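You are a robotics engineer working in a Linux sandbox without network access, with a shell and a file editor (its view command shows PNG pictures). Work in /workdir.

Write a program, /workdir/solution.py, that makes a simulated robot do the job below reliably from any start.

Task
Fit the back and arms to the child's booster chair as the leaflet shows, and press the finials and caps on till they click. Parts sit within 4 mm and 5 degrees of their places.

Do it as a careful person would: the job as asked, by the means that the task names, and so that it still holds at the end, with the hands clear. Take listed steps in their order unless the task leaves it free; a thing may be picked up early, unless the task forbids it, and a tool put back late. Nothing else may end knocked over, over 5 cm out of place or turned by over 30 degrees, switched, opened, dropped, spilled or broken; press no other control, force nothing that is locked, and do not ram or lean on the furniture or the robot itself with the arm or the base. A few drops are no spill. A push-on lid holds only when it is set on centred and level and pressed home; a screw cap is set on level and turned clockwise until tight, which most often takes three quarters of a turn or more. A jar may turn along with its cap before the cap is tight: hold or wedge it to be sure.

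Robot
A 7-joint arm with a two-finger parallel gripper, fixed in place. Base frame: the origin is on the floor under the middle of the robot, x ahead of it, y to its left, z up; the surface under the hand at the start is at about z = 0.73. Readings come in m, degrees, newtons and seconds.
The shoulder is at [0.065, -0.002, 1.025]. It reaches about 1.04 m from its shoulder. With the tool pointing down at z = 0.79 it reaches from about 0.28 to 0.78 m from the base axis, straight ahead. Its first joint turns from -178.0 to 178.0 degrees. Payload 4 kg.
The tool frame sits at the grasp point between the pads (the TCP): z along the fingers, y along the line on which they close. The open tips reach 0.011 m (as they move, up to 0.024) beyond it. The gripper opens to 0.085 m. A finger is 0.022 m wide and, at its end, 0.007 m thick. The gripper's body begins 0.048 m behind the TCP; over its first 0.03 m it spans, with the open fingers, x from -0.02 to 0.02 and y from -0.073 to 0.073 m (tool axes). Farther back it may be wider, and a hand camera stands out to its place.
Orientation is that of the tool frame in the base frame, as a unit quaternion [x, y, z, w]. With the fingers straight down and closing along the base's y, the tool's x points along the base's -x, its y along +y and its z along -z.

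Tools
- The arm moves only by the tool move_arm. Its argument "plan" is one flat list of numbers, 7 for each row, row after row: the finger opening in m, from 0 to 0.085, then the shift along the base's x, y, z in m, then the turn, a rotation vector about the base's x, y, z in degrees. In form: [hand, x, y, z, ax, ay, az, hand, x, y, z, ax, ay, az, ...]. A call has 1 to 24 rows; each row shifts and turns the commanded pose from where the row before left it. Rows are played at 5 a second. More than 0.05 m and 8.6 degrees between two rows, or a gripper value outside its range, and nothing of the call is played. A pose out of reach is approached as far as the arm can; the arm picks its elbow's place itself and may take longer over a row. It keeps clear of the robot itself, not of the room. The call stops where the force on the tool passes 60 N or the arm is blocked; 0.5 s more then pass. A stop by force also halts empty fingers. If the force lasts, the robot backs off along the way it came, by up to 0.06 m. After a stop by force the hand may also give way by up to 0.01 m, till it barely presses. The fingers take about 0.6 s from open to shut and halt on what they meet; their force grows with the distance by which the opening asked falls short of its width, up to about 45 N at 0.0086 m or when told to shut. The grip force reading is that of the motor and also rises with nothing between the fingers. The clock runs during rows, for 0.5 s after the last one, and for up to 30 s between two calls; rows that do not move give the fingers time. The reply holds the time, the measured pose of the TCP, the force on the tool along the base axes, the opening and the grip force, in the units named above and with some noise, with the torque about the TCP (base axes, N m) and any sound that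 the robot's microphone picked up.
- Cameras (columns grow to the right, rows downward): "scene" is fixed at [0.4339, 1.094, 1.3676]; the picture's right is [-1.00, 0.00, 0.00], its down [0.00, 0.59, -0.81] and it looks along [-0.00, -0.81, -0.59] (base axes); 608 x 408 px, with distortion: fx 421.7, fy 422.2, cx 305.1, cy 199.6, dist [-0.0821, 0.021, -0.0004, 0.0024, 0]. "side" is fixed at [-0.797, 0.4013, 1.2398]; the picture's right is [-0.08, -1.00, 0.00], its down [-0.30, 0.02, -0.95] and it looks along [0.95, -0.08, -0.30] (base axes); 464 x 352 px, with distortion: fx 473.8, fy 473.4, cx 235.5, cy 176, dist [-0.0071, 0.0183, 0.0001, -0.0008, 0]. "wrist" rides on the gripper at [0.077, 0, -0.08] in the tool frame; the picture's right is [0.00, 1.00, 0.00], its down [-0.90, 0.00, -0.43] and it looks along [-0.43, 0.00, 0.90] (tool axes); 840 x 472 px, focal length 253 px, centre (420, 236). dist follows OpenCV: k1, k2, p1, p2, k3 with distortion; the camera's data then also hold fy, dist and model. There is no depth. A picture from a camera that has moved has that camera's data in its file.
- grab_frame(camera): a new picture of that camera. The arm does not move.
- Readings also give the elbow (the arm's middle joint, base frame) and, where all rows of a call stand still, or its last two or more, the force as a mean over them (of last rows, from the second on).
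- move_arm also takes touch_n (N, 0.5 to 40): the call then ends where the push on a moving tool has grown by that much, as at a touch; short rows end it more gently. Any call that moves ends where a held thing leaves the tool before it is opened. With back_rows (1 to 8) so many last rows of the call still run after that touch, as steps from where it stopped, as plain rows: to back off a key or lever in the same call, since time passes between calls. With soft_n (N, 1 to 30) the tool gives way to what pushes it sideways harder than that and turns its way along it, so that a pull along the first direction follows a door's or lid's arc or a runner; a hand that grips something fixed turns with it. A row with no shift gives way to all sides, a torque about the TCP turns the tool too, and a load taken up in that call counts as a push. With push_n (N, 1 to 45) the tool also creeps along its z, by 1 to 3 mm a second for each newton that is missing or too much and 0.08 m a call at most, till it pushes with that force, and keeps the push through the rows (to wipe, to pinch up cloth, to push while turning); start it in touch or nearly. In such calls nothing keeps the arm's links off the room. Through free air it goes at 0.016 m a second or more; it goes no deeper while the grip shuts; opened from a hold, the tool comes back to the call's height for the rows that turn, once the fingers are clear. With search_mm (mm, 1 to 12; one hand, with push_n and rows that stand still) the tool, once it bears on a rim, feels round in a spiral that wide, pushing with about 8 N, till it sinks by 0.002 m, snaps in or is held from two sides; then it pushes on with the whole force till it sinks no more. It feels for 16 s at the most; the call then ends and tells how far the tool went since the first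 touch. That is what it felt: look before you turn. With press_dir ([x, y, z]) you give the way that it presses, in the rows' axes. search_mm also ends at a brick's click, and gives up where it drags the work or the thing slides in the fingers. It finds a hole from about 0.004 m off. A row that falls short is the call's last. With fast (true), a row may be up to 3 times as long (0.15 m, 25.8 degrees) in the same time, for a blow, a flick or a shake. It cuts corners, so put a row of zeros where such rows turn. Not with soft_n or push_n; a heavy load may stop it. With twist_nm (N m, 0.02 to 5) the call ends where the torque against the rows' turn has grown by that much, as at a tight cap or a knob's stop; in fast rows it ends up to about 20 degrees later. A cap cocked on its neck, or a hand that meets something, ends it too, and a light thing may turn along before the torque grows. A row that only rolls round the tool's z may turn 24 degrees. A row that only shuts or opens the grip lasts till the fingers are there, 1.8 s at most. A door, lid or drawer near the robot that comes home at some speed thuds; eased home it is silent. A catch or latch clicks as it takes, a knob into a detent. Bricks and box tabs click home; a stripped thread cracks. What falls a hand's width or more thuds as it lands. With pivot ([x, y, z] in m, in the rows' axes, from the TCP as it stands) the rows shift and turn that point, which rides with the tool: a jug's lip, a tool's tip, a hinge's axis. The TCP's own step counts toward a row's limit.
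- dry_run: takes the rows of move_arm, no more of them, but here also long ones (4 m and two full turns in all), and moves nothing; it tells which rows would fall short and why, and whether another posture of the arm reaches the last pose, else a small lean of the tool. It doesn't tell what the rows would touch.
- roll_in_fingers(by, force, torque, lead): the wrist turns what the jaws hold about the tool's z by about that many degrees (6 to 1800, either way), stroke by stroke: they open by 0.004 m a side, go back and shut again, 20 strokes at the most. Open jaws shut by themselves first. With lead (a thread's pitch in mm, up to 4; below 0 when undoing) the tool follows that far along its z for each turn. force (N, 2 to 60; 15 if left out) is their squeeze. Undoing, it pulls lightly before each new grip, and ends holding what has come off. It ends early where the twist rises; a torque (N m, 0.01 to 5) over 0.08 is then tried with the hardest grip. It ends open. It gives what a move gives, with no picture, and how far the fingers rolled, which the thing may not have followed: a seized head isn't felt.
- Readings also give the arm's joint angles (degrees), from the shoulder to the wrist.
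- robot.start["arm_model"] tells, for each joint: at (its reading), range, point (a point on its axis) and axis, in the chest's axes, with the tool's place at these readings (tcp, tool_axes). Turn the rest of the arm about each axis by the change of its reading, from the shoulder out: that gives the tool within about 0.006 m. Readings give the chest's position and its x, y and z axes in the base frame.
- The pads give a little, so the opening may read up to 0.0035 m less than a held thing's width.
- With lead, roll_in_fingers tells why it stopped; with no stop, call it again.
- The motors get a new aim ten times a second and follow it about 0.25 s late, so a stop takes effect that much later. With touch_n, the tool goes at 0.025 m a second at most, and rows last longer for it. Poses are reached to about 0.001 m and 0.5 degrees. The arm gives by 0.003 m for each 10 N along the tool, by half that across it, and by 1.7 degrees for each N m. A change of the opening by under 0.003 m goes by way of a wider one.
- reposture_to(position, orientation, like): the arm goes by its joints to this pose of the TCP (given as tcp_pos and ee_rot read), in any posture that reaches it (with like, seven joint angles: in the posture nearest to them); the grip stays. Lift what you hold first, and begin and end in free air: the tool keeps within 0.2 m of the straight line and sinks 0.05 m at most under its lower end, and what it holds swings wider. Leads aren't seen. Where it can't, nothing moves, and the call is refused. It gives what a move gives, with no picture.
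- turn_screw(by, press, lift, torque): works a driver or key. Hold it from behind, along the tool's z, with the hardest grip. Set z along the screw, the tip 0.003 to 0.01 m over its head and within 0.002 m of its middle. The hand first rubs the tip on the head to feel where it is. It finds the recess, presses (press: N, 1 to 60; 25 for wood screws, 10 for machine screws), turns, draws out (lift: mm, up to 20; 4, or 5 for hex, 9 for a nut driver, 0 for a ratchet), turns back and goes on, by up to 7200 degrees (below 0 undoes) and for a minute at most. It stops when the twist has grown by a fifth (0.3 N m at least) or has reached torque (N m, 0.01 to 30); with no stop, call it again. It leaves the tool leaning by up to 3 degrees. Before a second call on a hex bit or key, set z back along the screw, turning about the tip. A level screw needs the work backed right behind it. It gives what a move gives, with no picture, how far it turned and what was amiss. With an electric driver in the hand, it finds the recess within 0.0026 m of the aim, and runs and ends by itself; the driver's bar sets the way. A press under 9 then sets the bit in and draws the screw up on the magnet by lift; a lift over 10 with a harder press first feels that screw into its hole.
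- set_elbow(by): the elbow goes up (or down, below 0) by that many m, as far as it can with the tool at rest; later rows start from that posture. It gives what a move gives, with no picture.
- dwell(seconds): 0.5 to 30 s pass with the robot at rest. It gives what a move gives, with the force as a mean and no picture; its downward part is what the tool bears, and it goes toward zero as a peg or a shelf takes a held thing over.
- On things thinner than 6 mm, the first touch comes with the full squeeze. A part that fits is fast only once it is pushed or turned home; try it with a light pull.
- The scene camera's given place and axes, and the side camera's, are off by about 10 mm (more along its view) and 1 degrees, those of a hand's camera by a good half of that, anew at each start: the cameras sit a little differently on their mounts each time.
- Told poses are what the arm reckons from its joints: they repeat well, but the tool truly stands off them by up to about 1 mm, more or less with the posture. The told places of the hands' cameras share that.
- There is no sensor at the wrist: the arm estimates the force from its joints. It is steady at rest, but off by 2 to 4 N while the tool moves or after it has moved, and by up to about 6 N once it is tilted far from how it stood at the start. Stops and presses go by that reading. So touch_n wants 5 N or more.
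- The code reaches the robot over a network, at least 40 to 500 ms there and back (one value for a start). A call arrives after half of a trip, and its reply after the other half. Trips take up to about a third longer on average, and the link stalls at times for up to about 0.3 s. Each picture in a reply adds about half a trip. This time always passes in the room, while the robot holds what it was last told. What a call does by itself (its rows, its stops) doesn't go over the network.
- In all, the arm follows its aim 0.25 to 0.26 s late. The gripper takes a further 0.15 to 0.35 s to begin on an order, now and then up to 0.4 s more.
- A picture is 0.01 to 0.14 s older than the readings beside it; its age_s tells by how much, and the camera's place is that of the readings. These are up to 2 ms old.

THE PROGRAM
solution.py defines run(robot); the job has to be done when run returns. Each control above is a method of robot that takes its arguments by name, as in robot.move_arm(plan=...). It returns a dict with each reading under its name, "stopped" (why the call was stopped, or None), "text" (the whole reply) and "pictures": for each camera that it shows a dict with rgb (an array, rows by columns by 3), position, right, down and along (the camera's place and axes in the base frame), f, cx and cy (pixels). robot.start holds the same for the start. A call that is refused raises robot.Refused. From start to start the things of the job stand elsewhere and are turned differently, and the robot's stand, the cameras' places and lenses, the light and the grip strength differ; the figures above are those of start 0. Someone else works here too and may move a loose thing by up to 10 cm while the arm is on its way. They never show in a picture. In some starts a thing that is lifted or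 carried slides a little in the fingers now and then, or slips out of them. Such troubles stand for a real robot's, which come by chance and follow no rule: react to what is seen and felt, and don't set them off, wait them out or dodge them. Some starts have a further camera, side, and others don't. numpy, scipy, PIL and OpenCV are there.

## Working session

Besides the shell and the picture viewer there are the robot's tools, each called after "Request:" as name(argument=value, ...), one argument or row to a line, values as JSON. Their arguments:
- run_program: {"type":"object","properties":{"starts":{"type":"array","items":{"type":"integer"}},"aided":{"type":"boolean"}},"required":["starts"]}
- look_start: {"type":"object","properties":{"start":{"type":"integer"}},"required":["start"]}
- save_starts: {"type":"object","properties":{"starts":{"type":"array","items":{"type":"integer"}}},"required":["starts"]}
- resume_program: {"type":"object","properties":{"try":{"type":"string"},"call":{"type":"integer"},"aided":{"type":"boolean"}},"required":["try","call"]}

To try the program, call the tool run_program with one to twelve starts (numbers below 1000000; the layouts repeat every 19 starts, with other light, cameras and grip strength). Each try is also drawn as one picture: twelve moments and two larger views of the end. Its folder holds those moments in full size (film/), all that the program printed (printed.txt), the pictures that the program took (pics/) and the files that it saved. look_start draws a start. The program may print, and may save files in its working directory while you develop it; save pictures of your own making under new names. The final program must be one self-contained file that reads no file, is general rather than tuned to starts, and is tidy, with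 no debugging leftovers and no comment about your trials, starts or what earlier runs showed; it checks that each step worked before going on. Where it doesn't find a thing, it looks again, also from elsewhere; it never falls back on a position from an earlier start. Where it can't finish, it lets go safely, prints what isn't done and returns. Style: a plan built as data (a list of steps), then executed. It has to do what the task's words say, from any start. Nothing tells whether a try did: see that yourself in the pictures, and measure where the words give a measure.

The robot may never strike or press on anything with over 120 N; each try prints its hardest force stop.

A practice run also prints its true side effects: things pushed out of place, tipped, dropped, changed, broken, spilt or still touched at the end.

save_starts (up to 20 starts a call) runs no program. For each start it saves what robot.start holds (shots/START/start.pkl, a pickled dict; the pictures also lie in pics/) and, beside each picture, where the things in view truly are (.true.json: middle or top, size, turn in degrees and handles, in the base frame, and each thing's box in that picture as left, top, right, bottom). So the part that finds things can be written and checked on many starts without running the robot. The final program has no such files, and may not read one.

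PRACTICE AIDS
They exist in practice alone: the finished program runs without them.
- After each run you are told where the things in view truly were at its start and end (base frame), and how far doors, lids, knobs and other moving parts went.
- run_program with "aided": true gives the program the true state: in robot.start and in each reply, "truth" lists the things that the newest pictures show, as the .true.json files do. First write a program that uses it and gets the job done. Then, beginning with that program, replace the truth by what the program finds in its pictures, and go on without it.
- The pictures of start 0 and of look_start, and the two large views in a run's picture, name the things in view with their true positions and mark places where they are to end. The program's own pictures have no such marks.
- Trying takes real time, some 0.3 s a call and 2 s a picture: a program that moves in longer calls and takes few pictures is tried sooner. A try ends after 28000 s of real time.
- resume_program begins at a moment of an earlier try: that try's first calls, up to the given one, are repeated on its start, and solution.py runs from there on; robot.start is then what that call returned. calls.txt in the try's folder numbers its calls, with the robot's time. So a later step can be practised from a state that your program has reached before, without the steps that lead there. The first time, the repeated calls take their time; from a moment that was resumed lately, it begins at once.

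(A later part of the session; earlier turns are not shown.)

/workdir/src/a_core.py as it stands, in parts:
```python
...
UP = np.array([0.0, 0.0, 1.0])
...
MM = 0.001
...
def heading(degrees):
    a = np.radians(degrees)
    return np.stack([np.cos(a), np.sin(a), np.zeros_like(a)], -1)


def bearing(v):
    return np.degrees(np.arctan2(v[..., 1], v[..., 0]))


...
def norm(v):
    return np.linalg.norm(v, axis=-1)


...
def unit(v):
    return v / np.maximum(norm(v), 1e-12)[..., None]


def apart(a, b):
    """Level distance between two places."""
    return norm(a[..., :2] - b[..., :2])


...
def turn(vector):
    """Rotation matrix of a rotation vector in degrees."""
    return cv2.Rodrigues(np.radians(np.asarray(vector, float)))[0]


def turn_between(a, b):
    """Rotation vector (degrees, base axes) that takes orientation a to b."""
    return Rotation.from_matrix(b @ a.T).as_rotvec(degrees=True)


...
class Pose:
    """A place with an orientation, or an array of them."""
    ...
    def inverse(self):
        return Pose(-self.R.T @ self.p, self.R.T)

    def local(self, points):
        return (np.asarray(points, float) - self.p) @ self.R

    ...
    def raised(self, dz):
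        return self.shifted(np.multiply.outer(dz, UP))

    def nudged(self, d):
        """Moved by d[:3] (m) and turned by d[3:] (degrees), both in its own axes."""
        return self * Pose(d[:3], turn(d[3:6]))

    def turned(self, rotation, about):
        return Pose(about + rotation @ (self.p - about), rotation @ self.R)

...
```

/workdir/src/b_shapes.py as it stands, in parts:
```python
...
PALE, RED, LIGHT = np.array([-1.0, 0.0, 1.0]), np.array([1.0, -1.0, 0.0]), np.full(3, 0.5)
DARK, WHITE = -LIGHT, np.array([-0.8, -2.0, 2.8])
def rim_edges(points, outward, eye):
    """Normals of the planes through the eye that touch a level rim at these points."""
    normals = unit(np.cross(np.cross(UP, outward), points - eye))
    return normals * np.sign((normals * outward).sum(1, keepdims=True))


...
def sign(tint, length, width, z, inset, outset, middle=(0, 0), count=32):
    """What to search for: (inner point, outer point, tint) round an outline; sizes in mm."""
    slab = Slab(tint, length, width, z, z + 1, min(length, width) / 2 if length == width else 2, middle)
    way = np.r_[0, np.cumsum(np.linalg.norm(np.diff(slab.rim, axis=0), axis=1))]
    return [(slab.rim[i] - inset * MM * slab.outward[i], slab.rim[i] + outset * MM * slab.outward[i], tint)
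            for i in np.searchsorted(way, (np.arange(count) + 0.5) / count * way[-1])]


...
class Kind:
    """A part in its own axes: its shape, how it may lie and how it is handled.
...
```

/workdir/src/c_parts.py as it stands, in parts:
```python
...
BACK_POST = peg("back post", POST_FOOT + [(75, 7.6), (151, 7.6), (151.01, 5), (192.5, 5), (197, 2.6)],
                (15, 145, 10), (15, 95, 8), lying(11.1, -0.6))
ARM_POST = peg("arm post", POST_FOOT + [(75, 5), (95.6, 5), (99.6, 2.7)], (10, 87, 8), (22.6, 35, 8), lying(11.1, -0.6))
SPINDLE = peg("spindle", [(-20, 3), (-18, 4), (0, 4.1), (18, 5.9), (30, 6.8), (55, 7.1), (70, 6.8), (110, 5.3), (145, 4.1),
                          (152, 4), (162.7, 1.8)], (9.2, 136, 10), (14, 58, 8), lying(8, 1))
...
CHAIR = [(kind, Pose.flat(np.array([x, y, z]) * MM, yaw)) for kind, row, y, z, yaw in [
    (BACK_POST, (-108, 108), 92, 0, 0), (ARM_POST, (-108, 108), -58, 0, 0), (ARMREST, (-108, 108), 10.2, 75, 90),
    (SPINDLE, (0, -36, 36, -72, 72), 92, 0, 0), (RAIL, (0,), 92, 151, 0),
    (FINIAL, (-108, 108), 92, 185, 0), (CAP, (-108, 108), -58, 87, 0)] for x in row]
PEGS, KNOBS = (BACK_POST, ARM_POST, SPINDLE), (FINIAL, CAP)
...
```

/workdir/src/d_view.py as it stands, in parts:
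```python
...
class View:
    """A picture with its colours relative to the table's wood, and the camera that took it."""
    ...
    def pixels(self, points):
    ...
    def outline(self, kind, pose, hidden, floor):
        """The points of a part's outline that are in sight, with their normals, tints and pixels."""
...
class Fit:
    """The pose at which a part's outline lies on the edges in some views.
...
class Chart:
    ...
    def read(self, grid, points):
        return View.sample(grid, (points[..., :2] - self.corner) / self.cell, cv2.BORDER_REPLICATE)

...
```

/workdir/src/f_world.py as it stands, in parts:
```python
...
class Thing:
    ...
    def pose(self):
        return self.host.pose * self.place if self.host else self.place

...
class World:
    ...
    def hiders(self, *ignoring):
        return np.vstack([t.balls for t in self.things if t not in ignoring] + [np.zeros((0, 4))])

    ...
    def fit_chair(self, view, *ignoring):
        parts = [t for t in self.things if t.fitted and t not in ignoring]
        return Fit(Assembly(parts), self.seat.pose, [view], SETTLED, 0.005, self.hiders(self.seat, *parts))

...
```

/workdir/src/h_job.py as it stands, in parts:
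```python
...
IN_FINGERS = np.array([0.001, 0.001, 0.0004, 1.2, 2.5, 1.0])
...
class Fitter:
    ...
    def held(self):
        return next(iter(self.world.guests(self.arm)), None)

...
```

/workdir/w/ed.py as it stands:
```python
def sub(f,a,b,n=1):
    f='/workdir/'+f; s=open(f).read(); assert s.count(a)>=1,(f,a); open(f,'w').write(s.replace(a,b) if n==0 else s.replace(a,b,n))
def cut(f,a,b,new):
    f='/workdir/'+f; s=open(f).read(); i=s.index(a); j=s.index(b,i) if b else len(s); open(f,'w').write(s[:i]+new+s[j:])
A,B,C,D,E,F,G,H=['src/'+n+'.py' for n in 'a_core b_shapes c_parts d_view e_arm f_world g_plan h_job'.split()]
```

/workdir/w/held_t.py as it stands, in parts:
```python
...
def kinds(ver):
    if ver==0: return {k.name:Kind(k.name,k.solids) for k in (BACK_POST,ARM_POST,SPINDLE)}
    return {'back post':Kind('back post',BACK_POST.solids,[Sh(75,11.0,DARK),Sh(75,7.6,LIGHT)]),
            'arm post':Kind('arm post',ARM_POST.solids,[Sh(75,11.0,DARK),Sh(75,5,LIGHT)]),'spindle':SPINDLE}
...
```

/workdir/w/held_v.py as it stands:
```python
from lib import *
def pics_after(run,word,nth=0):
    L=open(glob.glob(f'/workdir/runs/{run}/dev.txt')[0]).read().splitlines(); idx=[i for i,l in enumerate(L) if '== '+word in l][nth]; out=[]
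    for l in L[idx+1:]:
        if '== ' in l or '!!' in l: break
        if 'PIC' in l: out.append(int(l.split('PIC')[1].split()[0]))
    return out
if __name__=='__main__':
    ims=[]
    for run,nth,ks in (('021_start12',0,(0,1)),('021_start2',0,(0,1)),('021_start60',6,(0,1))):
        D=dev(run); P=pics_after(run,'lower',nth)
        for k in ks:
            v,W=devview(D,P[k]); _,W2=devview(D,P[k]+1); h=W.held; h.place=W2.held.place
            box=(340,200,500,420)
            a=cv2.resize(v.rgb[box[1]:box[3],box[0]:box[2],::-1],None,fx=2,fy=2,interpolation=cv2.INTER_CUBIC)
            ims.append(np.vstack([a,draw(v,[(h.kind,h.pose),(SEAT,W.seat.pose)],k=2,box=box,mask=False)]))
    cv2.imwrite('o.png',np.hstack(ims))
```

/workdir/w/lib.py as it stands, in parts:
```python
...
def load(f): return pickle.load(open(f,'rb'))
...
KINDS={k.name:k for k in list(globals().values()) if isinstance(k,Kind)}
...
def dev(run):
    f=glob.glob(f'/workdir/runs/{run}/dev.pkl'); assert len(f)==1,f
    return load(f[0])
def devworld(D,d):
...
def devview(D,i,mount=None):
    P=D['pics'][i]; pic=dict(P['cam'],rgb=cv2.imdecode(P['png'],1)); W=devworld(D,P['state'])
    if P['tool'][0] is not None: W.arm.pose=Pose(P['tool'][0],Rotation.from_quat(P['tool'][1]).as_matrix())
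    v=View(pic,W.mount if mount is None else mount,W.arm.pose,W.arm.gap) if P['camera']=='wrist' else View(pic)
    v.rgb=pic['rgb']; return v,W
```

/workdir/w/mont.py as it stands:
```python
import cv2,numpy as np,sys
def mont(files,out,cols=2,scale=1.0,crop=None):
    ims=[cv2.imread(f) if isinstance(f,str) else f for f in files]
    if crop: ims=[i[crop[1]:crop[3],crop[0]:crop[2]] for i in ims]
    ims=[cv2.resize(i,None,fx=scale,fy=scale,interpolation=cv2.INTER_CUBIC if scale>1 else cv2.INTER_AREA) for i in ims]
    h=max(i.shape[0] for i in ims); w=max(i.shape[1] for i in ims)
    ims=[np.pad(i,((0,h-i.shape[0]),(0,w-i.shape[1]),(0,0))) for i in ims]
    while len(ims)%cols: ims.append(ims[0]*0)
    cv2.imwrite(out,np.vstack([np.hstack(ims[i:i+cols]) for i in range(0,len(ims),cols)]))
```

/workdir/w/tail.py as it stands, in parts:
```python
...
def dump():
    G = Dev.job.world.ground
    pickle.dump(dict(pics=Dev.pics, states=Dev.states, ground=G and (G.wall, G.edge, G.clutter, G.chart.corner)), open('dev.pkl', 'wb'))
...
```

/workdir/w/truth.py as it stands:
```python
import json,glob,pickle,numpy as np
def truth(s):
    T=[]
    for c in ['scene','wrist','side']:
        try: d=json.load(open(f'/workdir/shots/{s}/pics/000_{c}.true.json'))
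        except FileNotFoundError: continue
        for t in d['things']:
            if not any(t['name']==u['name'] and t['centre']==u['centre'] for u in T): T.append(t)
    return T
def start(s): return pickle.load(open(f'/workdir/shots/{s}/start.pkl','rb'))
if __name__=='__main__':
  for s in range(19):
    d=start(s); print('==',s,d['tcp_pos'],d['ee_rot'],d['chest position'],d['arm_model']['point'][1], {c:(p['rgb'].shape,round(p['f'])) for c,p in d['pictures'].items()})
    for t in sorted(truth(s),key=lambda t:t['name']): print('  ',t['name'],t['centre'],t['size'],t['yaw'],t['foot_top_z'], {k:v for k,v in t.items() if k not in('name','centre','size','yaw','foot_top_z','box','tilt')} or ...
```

View /workdir/w/o.png

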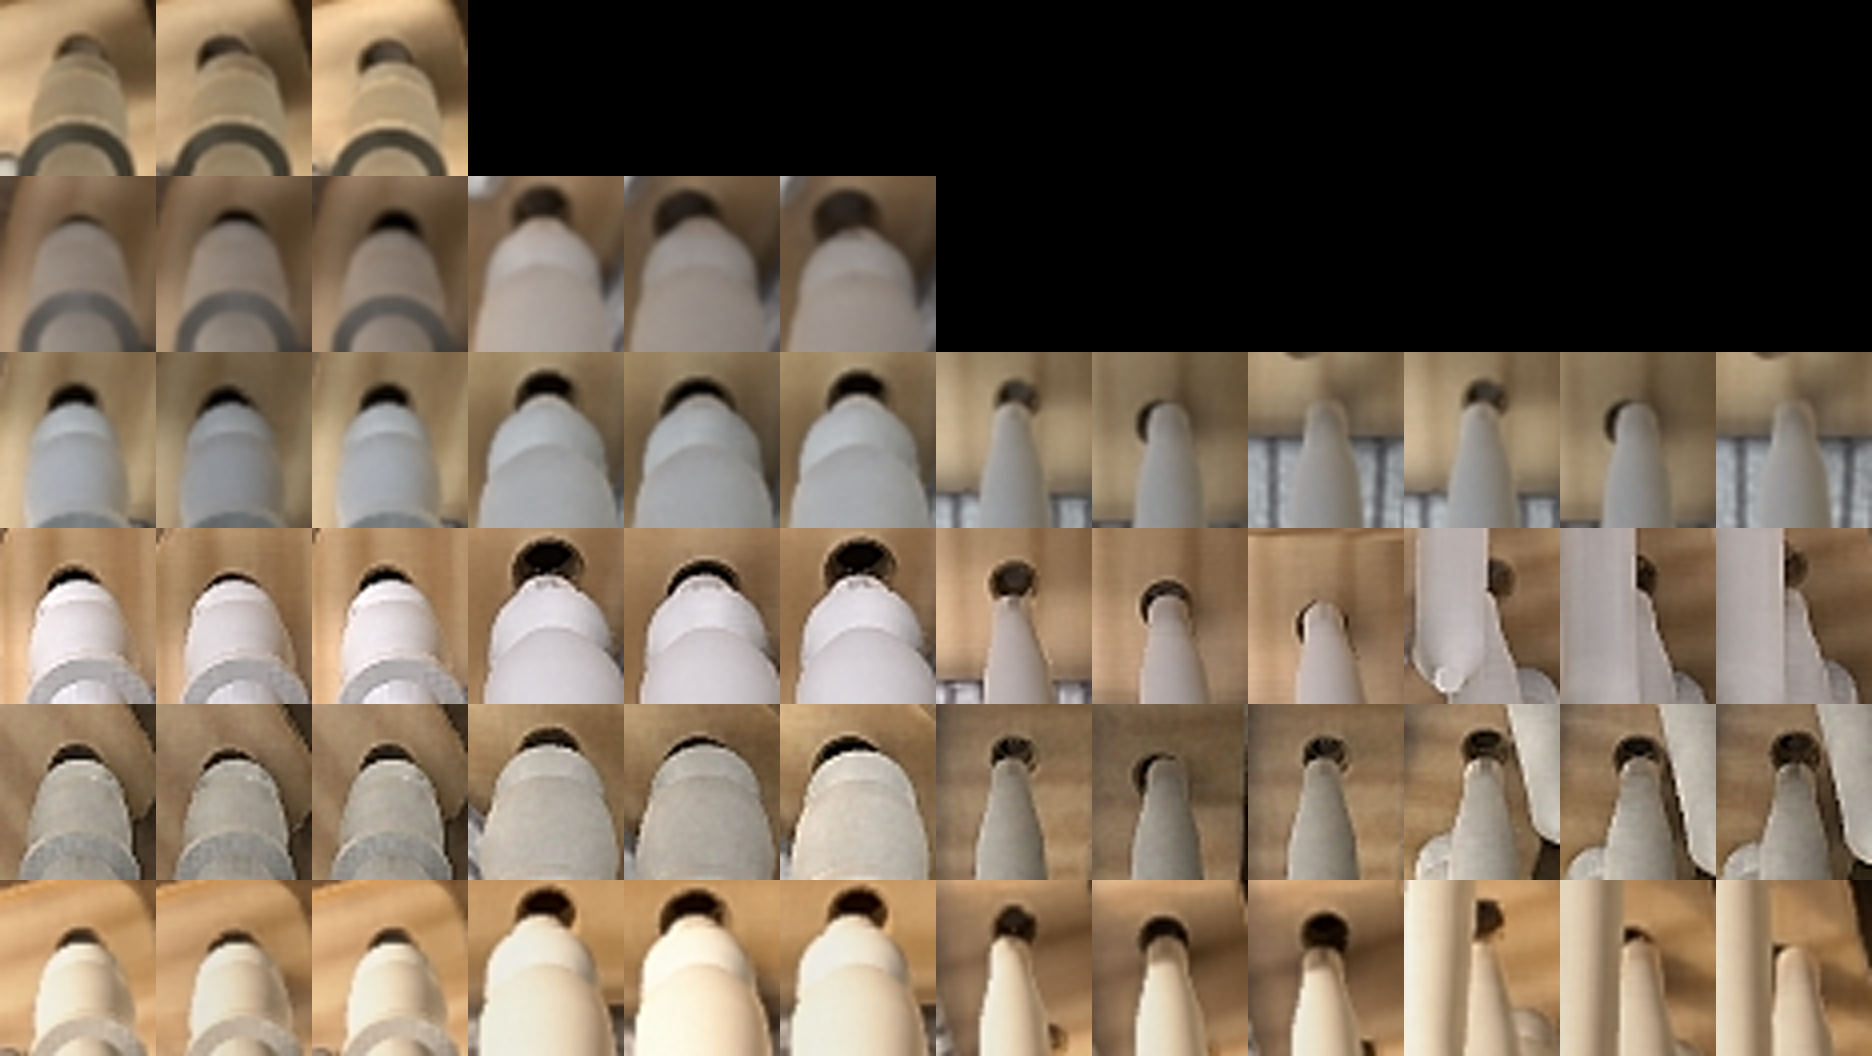

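```bash
cd /workdir/w; cat > t.py <<'E'
from held_v import *
E=[]
for run in ('021_start12','021_start2','021_start60','021_start54','021_start58','021_start5'):
    D=dev(run); L=[s for s in D['states'] if s['name']=='lower']; kinds=[devworld(D,s).held.kind for s in L]; out=[]
    for nth,kd in enumerate(kinds):
        if kd not in PEGS: continue
        for j,k in enumerate(pics_after(run,'lower',nth)[:2]):
            P=D['pics'][k]; W=devworld(D,P['state']); aim=Pose(*P['state']['aim']); tool=Pose(P['tool'][0],Rotation.from_quat(P['tool'][1]).as_matrix()); h=W.held
            f=h.place([0,0,-.02]); e=(tool(f)-aim(f))@tool.R*1000; t=(tool.p-aim.p)@tool.R*1000; r=turn_between(aim.R,tool.R)@tool.R
            told=Pose(P['cam']['position'],np.column_stack([P['cam'][q] for q in ('right','down','along')]))
            E.append(np.r_[j,e,t,r]); out.append(f"{kd.name[:1]}{j}({e[0]:.1f},{e[1]:.1f})")
    print(run,' '.join(out))
E=np.array(E)
for j in (0,1): print(j,'mean',E[E[:,0]==j].mean(0)[1:].round(2),'sd',E[E[:,0]==j].std(0)[1:].round(2))
E
python3 t.py
```

```text
Traceback (most recent call last):
  File "/workdir/w/t.py", line 8, in <module>
    P=D['pics'][k]; W=devworld(D,P['state']); aim=Pose(*P['state']['aim']); tool=Pose(P['tool'][0],Rotation.from_quat(P['tool'][1]).as_matrix()); h=W.held
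                                                                                                   ~~~~~~~~~~~~~~~~~~^^^^^^^^^^^^^^
  File "scipy/spatial/transform/_rotation.pyx", line 1012, in scipy.spatial.transform._rotation.Rotation.from_quat
  File "scipy/spatial/transform/_rotation.pyx", line 850, in scipy.spatial.transform._rotation.Rotation.__init__
ValueError: Expected `quat` to have shape (4,) or (N, 4), got ().
```

```bash
cd /workdir/w; cat > t.py <<'E'
from held_v import *
E=[];X=[]
for run in ('021_start12','021_start2','021_start60','021_start54','021_start58','021_start5'):
    D=dev(run); L=[s for s in D['states'] if s['name']=='lower']; kinds=[devworld(D,s).held.kind for s in L]; out=[]; M=[]
    for nth,kd in enumerate(kinds):
        if kd not in PEGS: continue
        for j,k in enumerate(pics_after(run,'lower',nth)[:2]):
            P=D['pics'][k]; W=devworld(D,P['state']); aim=Pose(*P['state']['aim']); tool=W.arm.pose; h=W.held
            f=h.place([0,0,-.02]); e=(tool(f)-aim(f))@tool.R*1000; t=(tool.p-aim.p)@tool.R*1000; r=turn_between(aim.R,tool.R)@tool.R
            told=Pose(P['cam']['position'],Rotation.from_matrix(np.column_stack([P['cam'][q] for q in ('right','down','along')])).as_matrix())
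            M.append(told.local(tool([0,0,.18]))*1000)
            E.append(np.r_[j,e,t,r]); out.append(f"{kd.name[:1]}{j}({e[0]:.1f},{e[1]:.1f})")
    print(run,' '.join(out),'cam sd',np.std(M,0).round(2))
E=np.array(E)
for j in (0,1): print(j,'mean',E[E[:,0]==j].mean(0)[1:].round(2),'sd',E[E[:,0]==j].std(0)[1:].round(2))
print(P['cam'])
E
python3 t.py
```

```text
021_start12 b0(-2.2,-0.1) b1(-1.1,1.7) cam sd [0.2  0.09 0.19]
021_start2 b0(-0.9,-0.3) b1(-2.4,-0.5) b0(-1.9,1.1) b1(-1.7,0.6) a0(-2.0,1.1) a1(-1.4,1.4) cam sd [0.18 0.2  0.38]
021_start60 b0(-0.6,1.1) b1(-0.1,0.3) b0(-0.8,-0.1) b1(-0.0,-0.9) a0(0.7,-0.5) a1(0.4,0.3) a0(-0.5,0.1) a1(0.0,0.4) s0(-1.1,0.2) s1(-0.7,0.1) cam sd [0.41 0.27 0.38]
021_start54 b0(0.0,0.3) b1(0.9,-1.1) b0(0.1,-1.5) b1(0.3,-1.5) a0(0.5,-1.3) a1(0.9,-0.6) a0(-1.2,0.8) a1(-0.5,0.1) s0(0.2,-0.5) s1(0.3,-1.2) s0(-0.2,-0.5) s1(-0.3,-0.7) s0(-1.3,1.7) s1(-1.0,0.6) s0(0.2,0.9) s1(-0.4,1.5) s0(-0.6,-1.6) s1(-0.1,-0.8) cam sd [0.69 0.43 0.35]
021_start58 b0(0.4,0.9) b1(-0.5,1.1) b0(0.3,0.4) b1(0.0,0.1) a0(0.1,0.1) a1(0.2,0.9) a0(-0.6,0.1) a1(-0.5,0.2) s0(-0.6,0.5) s1(-0.7,1.0) s0(0.0,0.6) s1(-0.3,1.2) s0(-1.5,0.8) s1(-1.1,0.6) s0(-0.0,1.8) s1(-1.2,1.6) s0(-2.0,-0.5) s1(-1.5,0.1) cam sd [0.48 0.24 0.29]
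021_start5 b0(1.9,-1.2) b1(0.8,-0.6) b0(2.4,-1.1) b1(1.8,-1.6) a0(-0.8,-1.4) a1(-1.1,-0.9) a0(-2.1,-1.0) a1(-0.4,-0.2) s0(-1.8,-0.9) s1(-1.2,-0.5) s0(-2.1,0.9) s1(-1.9,0.4) s0(-0.4,0.5) s1(-1.4,1.1) s0(-0.2,0.1) s1(-0.8,-0.7) s0(-0.5,-0.5) s1(0.0,0.4) cam sd [0.37 0.26 0.19]
0 mean [-0.53  0.03  0.74 -0.48 -0.    0.72 -0.01 -0.01  0.06] sd [1.06 0.89 0.82 0.87 0.68 0.82 0.16 0.16 0.22]
1 mean [-0.46  0.11  0.9  -0.39  0.18  0.91  0.02 -0.02  0.01] sd [0.87 0.89 0.75 0.8  0.66 0.74 0.18 0.17 0.19]
{'position': array([0.4765, 0.4095, 1.0136]), 'right': array([ 0.6654, -0.7464,  0.0136]), 'down': array([-0.6149, -0.5376,  0.5769]), 'along': array([-0.4233, -0.3922, -0.8167]), 'f': 253.4, 'cx': 420.0, 'cy': 236.0, 'age_s': 0.04}
```

```bash
cd /workdir/w; cat > pegset.py <<'E'
from held_v import *
def pegset(runs):
    """per insertion: kind, list of (view, world, next tool pose, missed)"""
    for run in runs:
        D=dev(run); T=open(f'/workdir/runs/{run}/dev.txt').read().splitlines()
        L=[i for i,s in enumerate(D['states']) if s['name']=='lower']
        P0=D['pics'][0]; cam=lambda P:Pose(P['cam']['position'],Rotation.from_matrix(np.column_stack([P['cam'][q] for q in ('right','down','along')])).as_matrix())
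        Cs=[Pose(*P['state']['tool']).inverse()*cam(P) for P in D['pics']]
        C=Pose(np.median([c.p for c in Cs],0),Rotation.from_matrix([c.R for c in Cs]).mean().as_matrix())
        for nth,i in enumerate(L):
            W0=devworld(D,D['states'][i])
            if W0.held.kind not in PEGS: continue
            ks=pics_after(run,'lower',nth); seq=[]; done=i+1<len(D['states']) and D['states'][i+1]['name']=='press'
            for j,k in enumerate(ks):
                v,W=devview(D,k); W.arm.pose=v.tool=v.told*C.inverse(); v.truth=D['pics'][k]['truth']; v.C=C
                last=j==len(ks)-1
                nxt=Pose(*(D['states'][i+1]['tool'] if last and done else D['pics'][min(k+1,len(D['pics'])-1)]['state']['tool']))
                hole=min((p for kd,p in CHAIR if kd in PEGS),key=lambda p:apart((W.seat.pose*p).p,W0.held.pose.p))
                fit=W.fit_chair(v); v.hole=fit.pose*hole; v.seat=fit.pose
                seq.append((v,W,nxt,None if j==0 else not(last and done)))
            yield run,W0.held.kind,W0.held.place,seq
RUNS=[f'021_start{s}' for s in (12,2,60,54,58,5,9,42)]+['018_start13','018_start9','018_start2']
if __name__=='__main__':
    S=list(pegset(RUNS)); print(len(S),sum(len(s[3]) for s in S))
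    for r in RUNS:
        C=[s[3][0][0].C for s in S if s[0]==r][0]; print(r,(C.p*1000).round(2),Rotation.from_matrix(C.R).as_euler('xyz',degrees=True).round(2),[s[3][0][1].mount for s in S if s[0]==r][0].round(4))
E
python3 pegset.py
```

```text
bash:  6077 Killed                     python3 pegset.py
```

```bash
cd /workdir/w; python3 - <<'E'
from ed import *
sub('w/pegset.py',"                seq.append(","""                b=np.s_[60:420,340:500]; v.colour,v.free,v.rgb=v.colour[b].copy(),v.free[b].copy(),v.rgb[b].copy(); v.slopes=[s[b].copy() for s in v.slopes]; v.middle=v.middle-[340,60]; W.ground=None
                seq.append(""")
sub('w/pegset.py',"    for r in RUNS:","""    flat=[(r,k.name,(p.p,p.R),[(dict(colour=v.colour,free=v.free,rgb=v.rgb,middle=v.middle,focal=v.focal,truth=v.truth),{a:(getattr(v,a).p,getattr(v,a).R) for a in ('pose','told','tool','hole','seat')},W.hiders(W.held),(n.p,n.R),m) for v,W,n,m in seq]) for r,k,p,seq in S]
    pickle.dump(flat,open('pegset.pkl','wb'))
    for r in RUNS:""")
E
python3 pegset.py; ls -la pegset.pkl; free -m | head -2
```

```text
66 212
021_start12 [ 76.68   0.36 -79.78] [-25.48   0.08  90.01] [ 0.0036  0.0039 -0.0074  0.1773  0.2037  0.1891]
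021_start2 [ 76.56   0.27 -79.84] [-25.51   0.02  89.92] [-0.0004  0.007  -0.0043  0.5881 -0.2879 -0.3294]
021_start60 [ 76.98  -0.35 -79.77] [-25.46   0.02  89.96] [-0.002   0.0061  0.0004 -0.1544 -0.5609 -0.6033]
021_start54 [ 76.59   0.52 -79.78] [-25.57   0.01  90.09] [-0.0064  0.0011  0.0089  0.537  -0.5457 -0.6849]
021_start58 [ 77.33  -0.22 -79.74] [-25.51  -0.01  90.02] [ 0.0001  0.0031 -0.0006  0.3513  0.0507  0.1552]
021_start5 [ 76.74  -0.47 -79.87] [-25.48  -0.03  90.07] [-0.0042  0.0024 -0.0048  0.0128  0.4229  0.7424]
021_start9 [ 76.73  -0.29 -79.8 ] [-25.49  -0.06  90.  ] [-0.0047 -0.0008 -0.0124 -0.1021 -0.1612  0.4077]
021_start42 [ 77.46   0.17 -79.62] [-25.46  -0.08  90.05] [ 0.0006  0.0048 -0.      0.2217  0.2942  0.2201]
018_start13 [ 76.68  -0.39 -79.77] [-25.48  -0.03  90.03] [-0.0058  0.0054 -0.0037  0.264  -0.0004  0.012 ]
018_start9 [ 76.66  -0.28 -79.8 ] [-25.5   -0.06  90.  ] [-0.0044 -0.0009 -0.0127 -0.1098 -0.1932  0.4277]
018_start2 [ 76.76   0.43 -79.8 ] [-25.52   0.02  89.93] [ 0.0003  0.0063 -0.005   0.4873 -0.4014 -0.394 ]
-rw-r--r-- 1 agent agent 235903381 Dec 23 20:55 pegset.pkl
               total        used        free      shared  buff/cache   available
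Mem:            3984         513        2734          13         959        3471
```

```bash
cd /workdir/w; cat > pegbench.py <<'E'
from lib import *
def data():
    out=[]
    for r,k,p,seq in load('/workdir/w/pegset.pkl'):
        vs=[]
        for d,poses,hid,n,m in seq:
            v=View.__new__(View); v.__dict__.update(d); v.dist=None
            for a,q in poses.items(): setattr(v,a,Pose(*q))
            v.slopes=[cv2.Sobel(np.log(v.colour+0.15),cv2.CV_32F,*e,ksize=1)/2 for e in ((1,0),(0,1))]
            v.hid,v.next,v.miss=hid,Pose(*n),m; vs.append(v)
        out.append((r,k,Pose(*p),vs))
    return out
S=data()
def old(v,kind,place):
    pose=v.tool*place; pads=v.tool.nudged([0,0,0.016,0,0,0])
    changes=[(0,0),(0,3),(0,-3),(0,7),(0,-7)]+[(s,0) for s in (10,14,18)]
    fits=[Fit(kind,pose.turned(turn(sw*pads.R[:,1]),pads.p).raised(-sl*MM),[v],IN_FINGERS*[1,1,3 if sl else 1,1,1,1],0.004,v.hid,v.hole.p[2]+0.002,frame=pads,shade=kind.shade) for sl,sw in changes]
    f=max(fits,key=lambda f:f.support+f.ends+0.35*(f is fits[0]))
    return v.tool.inverse()*f.pose if f.support>0.25 else place
FOOT=np.array([0,0,-.02])
def bench(fn,name='',verbose=False,kinds=None):
    rng=np.random.default_rng(0); R={}; t=time.time(); res={}
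    for i,(r,kn,p0,vs) in enumerate(S):
        if kinds and kn not in kinds: continue
        kind=KINDS[kn]; a=R.setdefault(kn,dict(c=[],hit=[],miss=[],tr=[])); pl=p0; out=[]
        for j,v in enumerate(vs):
            pl=fn(v,kind,pl); res[i,j]=pl
            up=v.hole.R[:,2]; X=unit(np.cross(v.tool.R[:,1],up)); X=X*np.sign(X@v.tool.R[:,0]); ax=np.array([X,np.cross(up,X)])
            e=ax@((v.next*pl)(FOOT)-v.hole.p-0*up)*1000
            if v.miss is not None and not(j==len(vs)-1 and v.miss): a['miss' if v.miss else 'hit'].append(e); out.append(f"{'x' if v.miss else 'O'}({e[0]:.1f},{e[1]:.1f})")
            if j==0: first=pl
            if j==1:
                piv=np.array([0,0,.016]); q=fn(v,kind,p0.turned(turn([rng.normal()*.2,rng.normal()*.8,0]),piv)); a['c'].append((q(FOOT)-first(FOOT))[:2]*1000)
            seat=[u for u in v.truth if 'seat' in u['name']]
            if seat:
                c=(v.tool*pl)([0,0,(kind.solids[0].z[-1]-.02)/2]); off=v.seat.p-0.017*UP-seat[0]['centre']
                u=min(v.truth,key=lambda u:norm(u['centre']+off-c)); a['tr'].append(ax@(c-u['centre']-off)*1000)
        if verbose: print(i,r[-7:],kn[:5],' '.join(out))
    for kn,a in R.items():
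        c,h,m,tr=(np.array(a[k]).reshape(-1,2) for k in ('c','hit','miss','tr'))
        print(f"{name:8s}{kn:10s} cons {np.sqrt((c**2).mean(0)).round(2)} hit mean {h.mean(0).round(1)} sd {h.std(0).round(1)} | |miss| q25/50 {np.percentile(norm(m),[25,50]).round(1)} | true mean {tr.mean(0).round(1)} sd {tr.std(0).round(2)} max {abs(tr).max():.1f}")
    print(f'   {time.time()-t:.0f}s'); return res
if __name__=='__main__':
    bench(lambda v,k,p:p,'blind'); bench(old,'old',True)
E
python3 pegbench.py | cut -c1-210
```

```text
blind   back post  cons [2.11 0.5 ] hit mean [1.8 0.3] sd [5.7 1.2] | |miss| q25/50 [2.2 5.3] | true mean [1.7 0.5] sd [2.98 0.7 ] max 11.6
blind   arm post   cons [1.5  0.37] hit mean [-2.1 -0.2] sd [3.3 0.7] | |miss| q25/50 [1.8 4.1] | true mean [-1.2 -0.1] sd [1.49 0.71] max 3.7
blind   spindle    cons [2.03 0.5 ] hit mean [-1.1 -1.1] sd [3.2 1.7] | |miss| q25/50 [4.9 8. ] | true mean [ 0.3 -0.3] sd [1.91 0.46] max 7.2
   0s
0 start12 back  x(-0.5,-0.9) x(0.2,-0.7) x(-2.7,0.8) x(-4.0,-0.4) x(-7.1,0.8) x(19.3,-2.2) x(16.9,-1.3) x(10.9,-5.7) x(8.5,-5.0) x(15.6,-6.1) x(12.2,-5.3) x(23.1,-4.9) x(10.2,-1.7) x(4.0,-8.3) x(7.2,-1.4)
1 _start2 back  x(-1.3,0.5) x(-0.9,-0.3) x(-1.9,-0.3) x(0.6,-0.6) x(-1.6,3.3) x(1.4,-1.5) x(-0.8,1.7) x(-3.0,-0.8) x(-4.2,-0.1) O(4.2,-0.0)
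2 _start2 back  x(-3.7,-2.1) x(0.2,-0.6) x(-4.7,-0.4) x(-0.4,-1.2) x(-5.7,0.9) x(-2.1,-1.7) O(-0.8,1.2)
3 _start2 arm p x(-1.5,-1.4) x(0.4,-0.9) x(-2.3,-1.1) O(0.7,0.3)
4 start60 back  O(0.4,0.3)
5 start60 back  O(1.1,0.8)
6 start60 arm p O(1.1,0.2)
7 start60 arm p O(0.5,-0.4)
8 start60 spind x(-5.0,-0.9) x(-1.3,0.1) x(-2.3,-1.7) x(0.2,0.6) x(-6.1,1.7) x(-1.2,-3.6) x(-0.5,1.0) x(-0.8,-1.7) x(-1.2,-0.1) x(28.1,-0.2) x(17.3,2.4) x(27.7,-0.3) x(18.9,2.3) x(22.3,-0.3) x(24.2,7.2)
9 start54 back  O(1.0,0.8)
10 start54 back  O(1.8,1.0)
11 start54 arm p O(1.3,0.3)
12 start54 arm p O(-0.8,0.5)
13 start54 spind x(-11.1,0.6) x(-6.1,1.1) x(-7.1,0.9) O(1.7,-0.3)
14 start54 spind O(0.3,-1.1)
15 start54 spind O(-1.5,-1.0)
16 start54 spind O(-0.7,0.2)
17 start54 spind x(0.8,-0.7) x(-1.7,-1.0) x(-3.7,-2.2) x(-0.3,-2.1) x(-2.2,-0.8) x(1.0,-3.8) O(0.5,-0.0)
18 start58 back  O(-0.1,0.0)
19 start58 back  O(1.2,0.2)
20 start58 arm p x(-0.5,-0.4) O(-1.4,1.5)
21 start58 arm p x(-0.5,-0.3) x(-1.2,-0.6) x(-2.6,0.0) O(2.5,0.4)
22 start58 spind O(2.7,-0.2)
23 start58 spind O(-3.0,-1.4)
24 start58 spind O(-0.7,-0.8)
25 start58 spind x(-0.7,-2.5) x(-2.5,-1.0) x(-2.9,-1.1) O(1.2,-0.2)
26 start58 spind x(-2.2,-0.3) O(0.7,0.8)
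27 _start5 back  O(2.7,0.8)
28 _start5 back  O(1.7,0.7)
29 _start5 arm p O(-1.1,0.1)
30 _start5 arm p x(-0.4,-0.3) O(-0.8,0.3)
31 _start5 spind x(-1.9,0.9) O(-0.1,0.3)
32 _start5 spind x(-1.3,-0.4) O(-0.7,0.1)
33 _start5 spind x(-0.1,0.1) O(-0.8,0.4)
34 _start5 spind O(0.3,0.5)
35 _start5 spind x(4.9,-2.9) O(-6.9,-4.0)
36 _start9 back  O(0.0,-0.4)
37 _start9 back  O(1.1,-0.5)
38 _start9 arm p O(0.3,-0.5)
39 _start9 arm p O(1.8,-0.3)
40 _start9 spind O(1.0,-0.0)
41 _start9 spind O(0.8,-0.4)
42 _start9 spind O(0.8,2.8)
43 _start9 spind x(-0.2,-0.6) O(-0.6,-1.0)
44 _start9 spind O(-0.7,-1.7)
45 start42 back  O(0.9,-0.3)
46 start42 back  O(1.3,-1.1)
47 start42 arm p O(1.8,-0.1)
48 start42 arm p O(-3.4,-0.1)
49 start13 back  O(2.8,-1.0)
50 start13 back  x(-0.0,-0.7) O(1.8,-0.3)
51 start13 arm p x(-0.0,-0.9) O(1.4,1.1)
52 start13 arm p O(0.9,0.3)
53 start13 spind O(0.9,-1.1)
54 start13 spind x(-0.5,0.1) O(1.8,0.2)
55 start13 spind x(-3.0,-1.6) O(-0.5,-0.6)
56 start13 spind x(-1.4,0.4) O(0.7,-0.3)
57 start13 spind O(0.0,-0.4)
58 _start9 back  O(0.8,-3.0)
59 _start9 back  O(-0.9,0.6)
60 _start9 arm p x(-1.2,1.3) O(1.3,0.2)
61 _start9 arm p O(1.4,-0.4)
62 _start2 back  x(0.1,0.4) x(0.3,0.9) x(-1.6,-0.2) O(2.7,-0.6)
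63 _start2 back  O(0.0,2.2)
64 _start2 arm p O(-1.2,0.8)
65 _start2 arm p O(-0.4,1.3)
old     back post  cons [1.18 0.74] hit mean [1.2 0.1] sd [1.2 1.1] | |miss| q25/50 [1.3 3.4] | true mean [0.4 0.3] sd [1.37 0.76] max 4.2
old     arm post   cons [0.94 0.33] hit mean [0.3 0.3] sd [1.4 0.6] | |miss| q25/50 [0.7 1.2] | true mean [0.7 0.3] sd [1.08 0.7 ] max 2.7
old     spindle    cons [3.43 1.31] hit mean [-0.1 -0.4] sd [1.8 1.1] | |miss| q25/50 [1.4 2.8] | true mean [2.5 1. ] sd [4.04 1.56] max 15.0
   66s
```

```bash
cd /workdir/w; cat > pv.py <<'E'
from pegbench import *
class Arc:
    def __init__(s,z,r,tint,span=75): s.z,s.r,s.tint,s.span=z*MM,r*MM,tint,span
    def edges(s,eye):
        out=heading(np.arange(-s.span,s.span+1,7.5)+bearing(eye)); p=out*s.r+s.z*UP
        return p,rim_edges(p,out,eye)
def withmarks(kind,marks):
    k=Kind(kind.name,kind.solids,marks); return k
K2={BACK_POST:withmarks(BACK_POST,[Arc(75,11.9,DARK),Arc(75,7.6,LIGHT),Arc(151,7.6,DARK,45),Arc(151,5,LIGHT,45)]),ARM_POST:withmarks(ARM_POST,[]),SPINDLE:withmarks(SPINDLE,[])}
def make(shade,marks=True,c0=0.35,doubt=IN_FINGERS,reach=0.003,swings=(0,2.5,-2.5,5,-5,8,-8),bonus=2.0):
    def fn(v,kind,place):
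        k=K2[kind] if marks else kind
        pose=v.tool*place; pads=v.tool.nudged([0,0,0.016,0,0,0])
        changes=[(0,s) for s in swings]+[(s,0) for s in (12,)]
        fits=[Fit(k,pose.turned(turn(sw*pads.R[:,1]),pads.p).raised(-sl*MM),[v],doubt*[1,1,6 if sl else 1,1,1,1],reach,v.hid,v.hole.p[2]+0.002,frame=pads,shade=shade) for sl,sw in changes]
        f=max(fits,key=lambda f:(f.support-c0)*f.count+bonus*(f is fits[0])); v.fit=f
        return v.tool.inverse()*f.pose
    return fn
def show(res,items,k=4,kinds=K2):
    ims=[]
    for i,j in items:
        r,kn,p0,vs=S[i]; v=vs[j]; kind=kinds[KINDS[kn]]; pose=v.tool*res[i,j]
        pts,n,t,px=v.outline(kind,pose,v.hid,v.hole.p[2]+.002); c=v.pixels(pose([0,0,-.02])); x0,y0=int(c[0]-22),max(int(c[1]-16),0)
        im=cv2.resize(v.rgb[y0:y0+250,x0:x0+44,::-1],None,fx=k,fy=k,interpolation=cv2.INTER_CUBIC); im=np.pad(im,((0,250*k-im.shape[0]),(0,0),(0,0)))
        ring=v.pixels(v.hole(heading(np.arange(0,360,20.))*(.006 if kn=='spindle' else .0075)))
        for P,col in ((px,(0,255,0)),(ring,(0,0,255))):
            for p in (P-[x0,y0]+.5)*k-.5: cv2.circle(im,(int(p[0]*16),int(p[1]*16)),16,col,-1,cv2.LINE_AA,4)
        cv2.putText(im,f'{i}.{j}',(2,14),0,.5,(255,255,0),1); ims.append(im)
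    cv2.imwrite('/workdir/w/o.png',np.hstack(ims))
if __name__=='__main__':
    for sh in eval(sys.argv[1]): res=bench(make(sh),f'sh{sh}'); pickle.dump({k:(p.p,p.R) for k,p in res.items()},open(f'res{sh}.pkl','wb'))
E
(python3 pv.py '(0,0.6)' > a.txt &  python3 pv.py '(0.3,1.0)' > b.txt; wait); cat a.txt b.txt
```

```text
sh0     back post  cons [0.9  0.74] hit mean [0.1 0.4] sd [5.4 1.7] | |miss| q25/50 [3.6 6.3] | true mean [-0.9  0.4] sd [2.35 0.78] max 10.9
sh0     arm post   cons [1.19 0.41] hit mean [0.3 0.3] sd [1.4 0.5] | |miss| q25/50 [1. 2.] | true mean [0.6 0.3] sd [1.12 0.7 ] max 2.6
sh0     spindle    cons [4.15 0.68] hit mean [ 0.8 -0.3] sd [3.3 1.3] | |miss| q25/50 [2.1 3.6] | true mean [0.2 0.6] sd [3.16 1.  ] max 8.7
   71s
sh0.6   back post  cons [1.43 1.06] hit mean [0.2 0.1] sd [5.1 1.4] | |miss| q25/50 [5.1 7.1] | true mean [-0.3  0.3] sd [1.89 0.68] max 10.9
sh0.6   arm post   cons [1.15 0.27] hit mean [0.6 0.3] sd [1.6 0.6] | |miss| q25/50 [1.1 1.4] | true mean [0.7 0.2] sd [0.85 0.72] max 3.0
sh0.6   spindle    cons [3.12 0.33] hit mean [ 0.7 -0.5] sd [2.5 1.4] | |miss| q25/50 [2.3 3.6] | true mean [1.6 0.7] sd [1.99 1.36] max 7.2
   69s
sh0.3   back post  cons [5.47 0.39] hit mean [0.1 0.1] sd [5.3 1.5] | |miss| q25/50 [5.  7.1] | true mean [-0.4  0.3] sd [1.96 0.71] max 10.9
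sh0.3   arm post   cons [1.48 0.24] hit mean [0.4 0.2] sd [1.5 0.6] | |miss| q25/50 [1.  1.5] | true mean [0.7 0.2] sd [0.93 0.71] max 2.2
sh0.3   spindle    cons [3.16 0.69] hit mean [ 0.6 -0.2] sd [2.9 0.9] | |miss| q25/50 [2.1 3.1] | true mean [1.8 0.9] sd [2.12 1.39] max 8.0
   70s
sh1.0   back post  cons [1.58 0.37] hit mean [-0.3 -0.2] sd [4.4 1.4] | |miss| q25/50 [4.8 6.9] | true mean [-0.3  0.3] sd [1.54 0.7 ] max 8.5
sh1.0   arm post   cons [0.98 0.21] hit mean [0.5 0.2] sd [1.6 0.6] | |miss| q25/50 [1.2 1.6] | true mean [0.7 0.2] sd [0.76 0.7 ] max 2.2
sh1.0   spindle    cons [2.16 0.29] hit mean [ 0.2 -0.5] sd [2.4 1.5] | |miss| q25/50 [2.1 4.3] | true mean [0.2 0.5] sd [2.03 1.04] max 5.6
   68s
```

```bash
cd /workdir/w; cat > t.py <<'E'
from pv import *
res={k:Pose(*p) for k,p in load('res1.0.pkl').items()}
show(res,[(0,0),(0,1),(0,5),(1,1),(1,9),(2,1),(4,1),(8,0),(8,1),(13,0),(22,1)])
E
python3 t.py && echo ok
```

```text
ok
```

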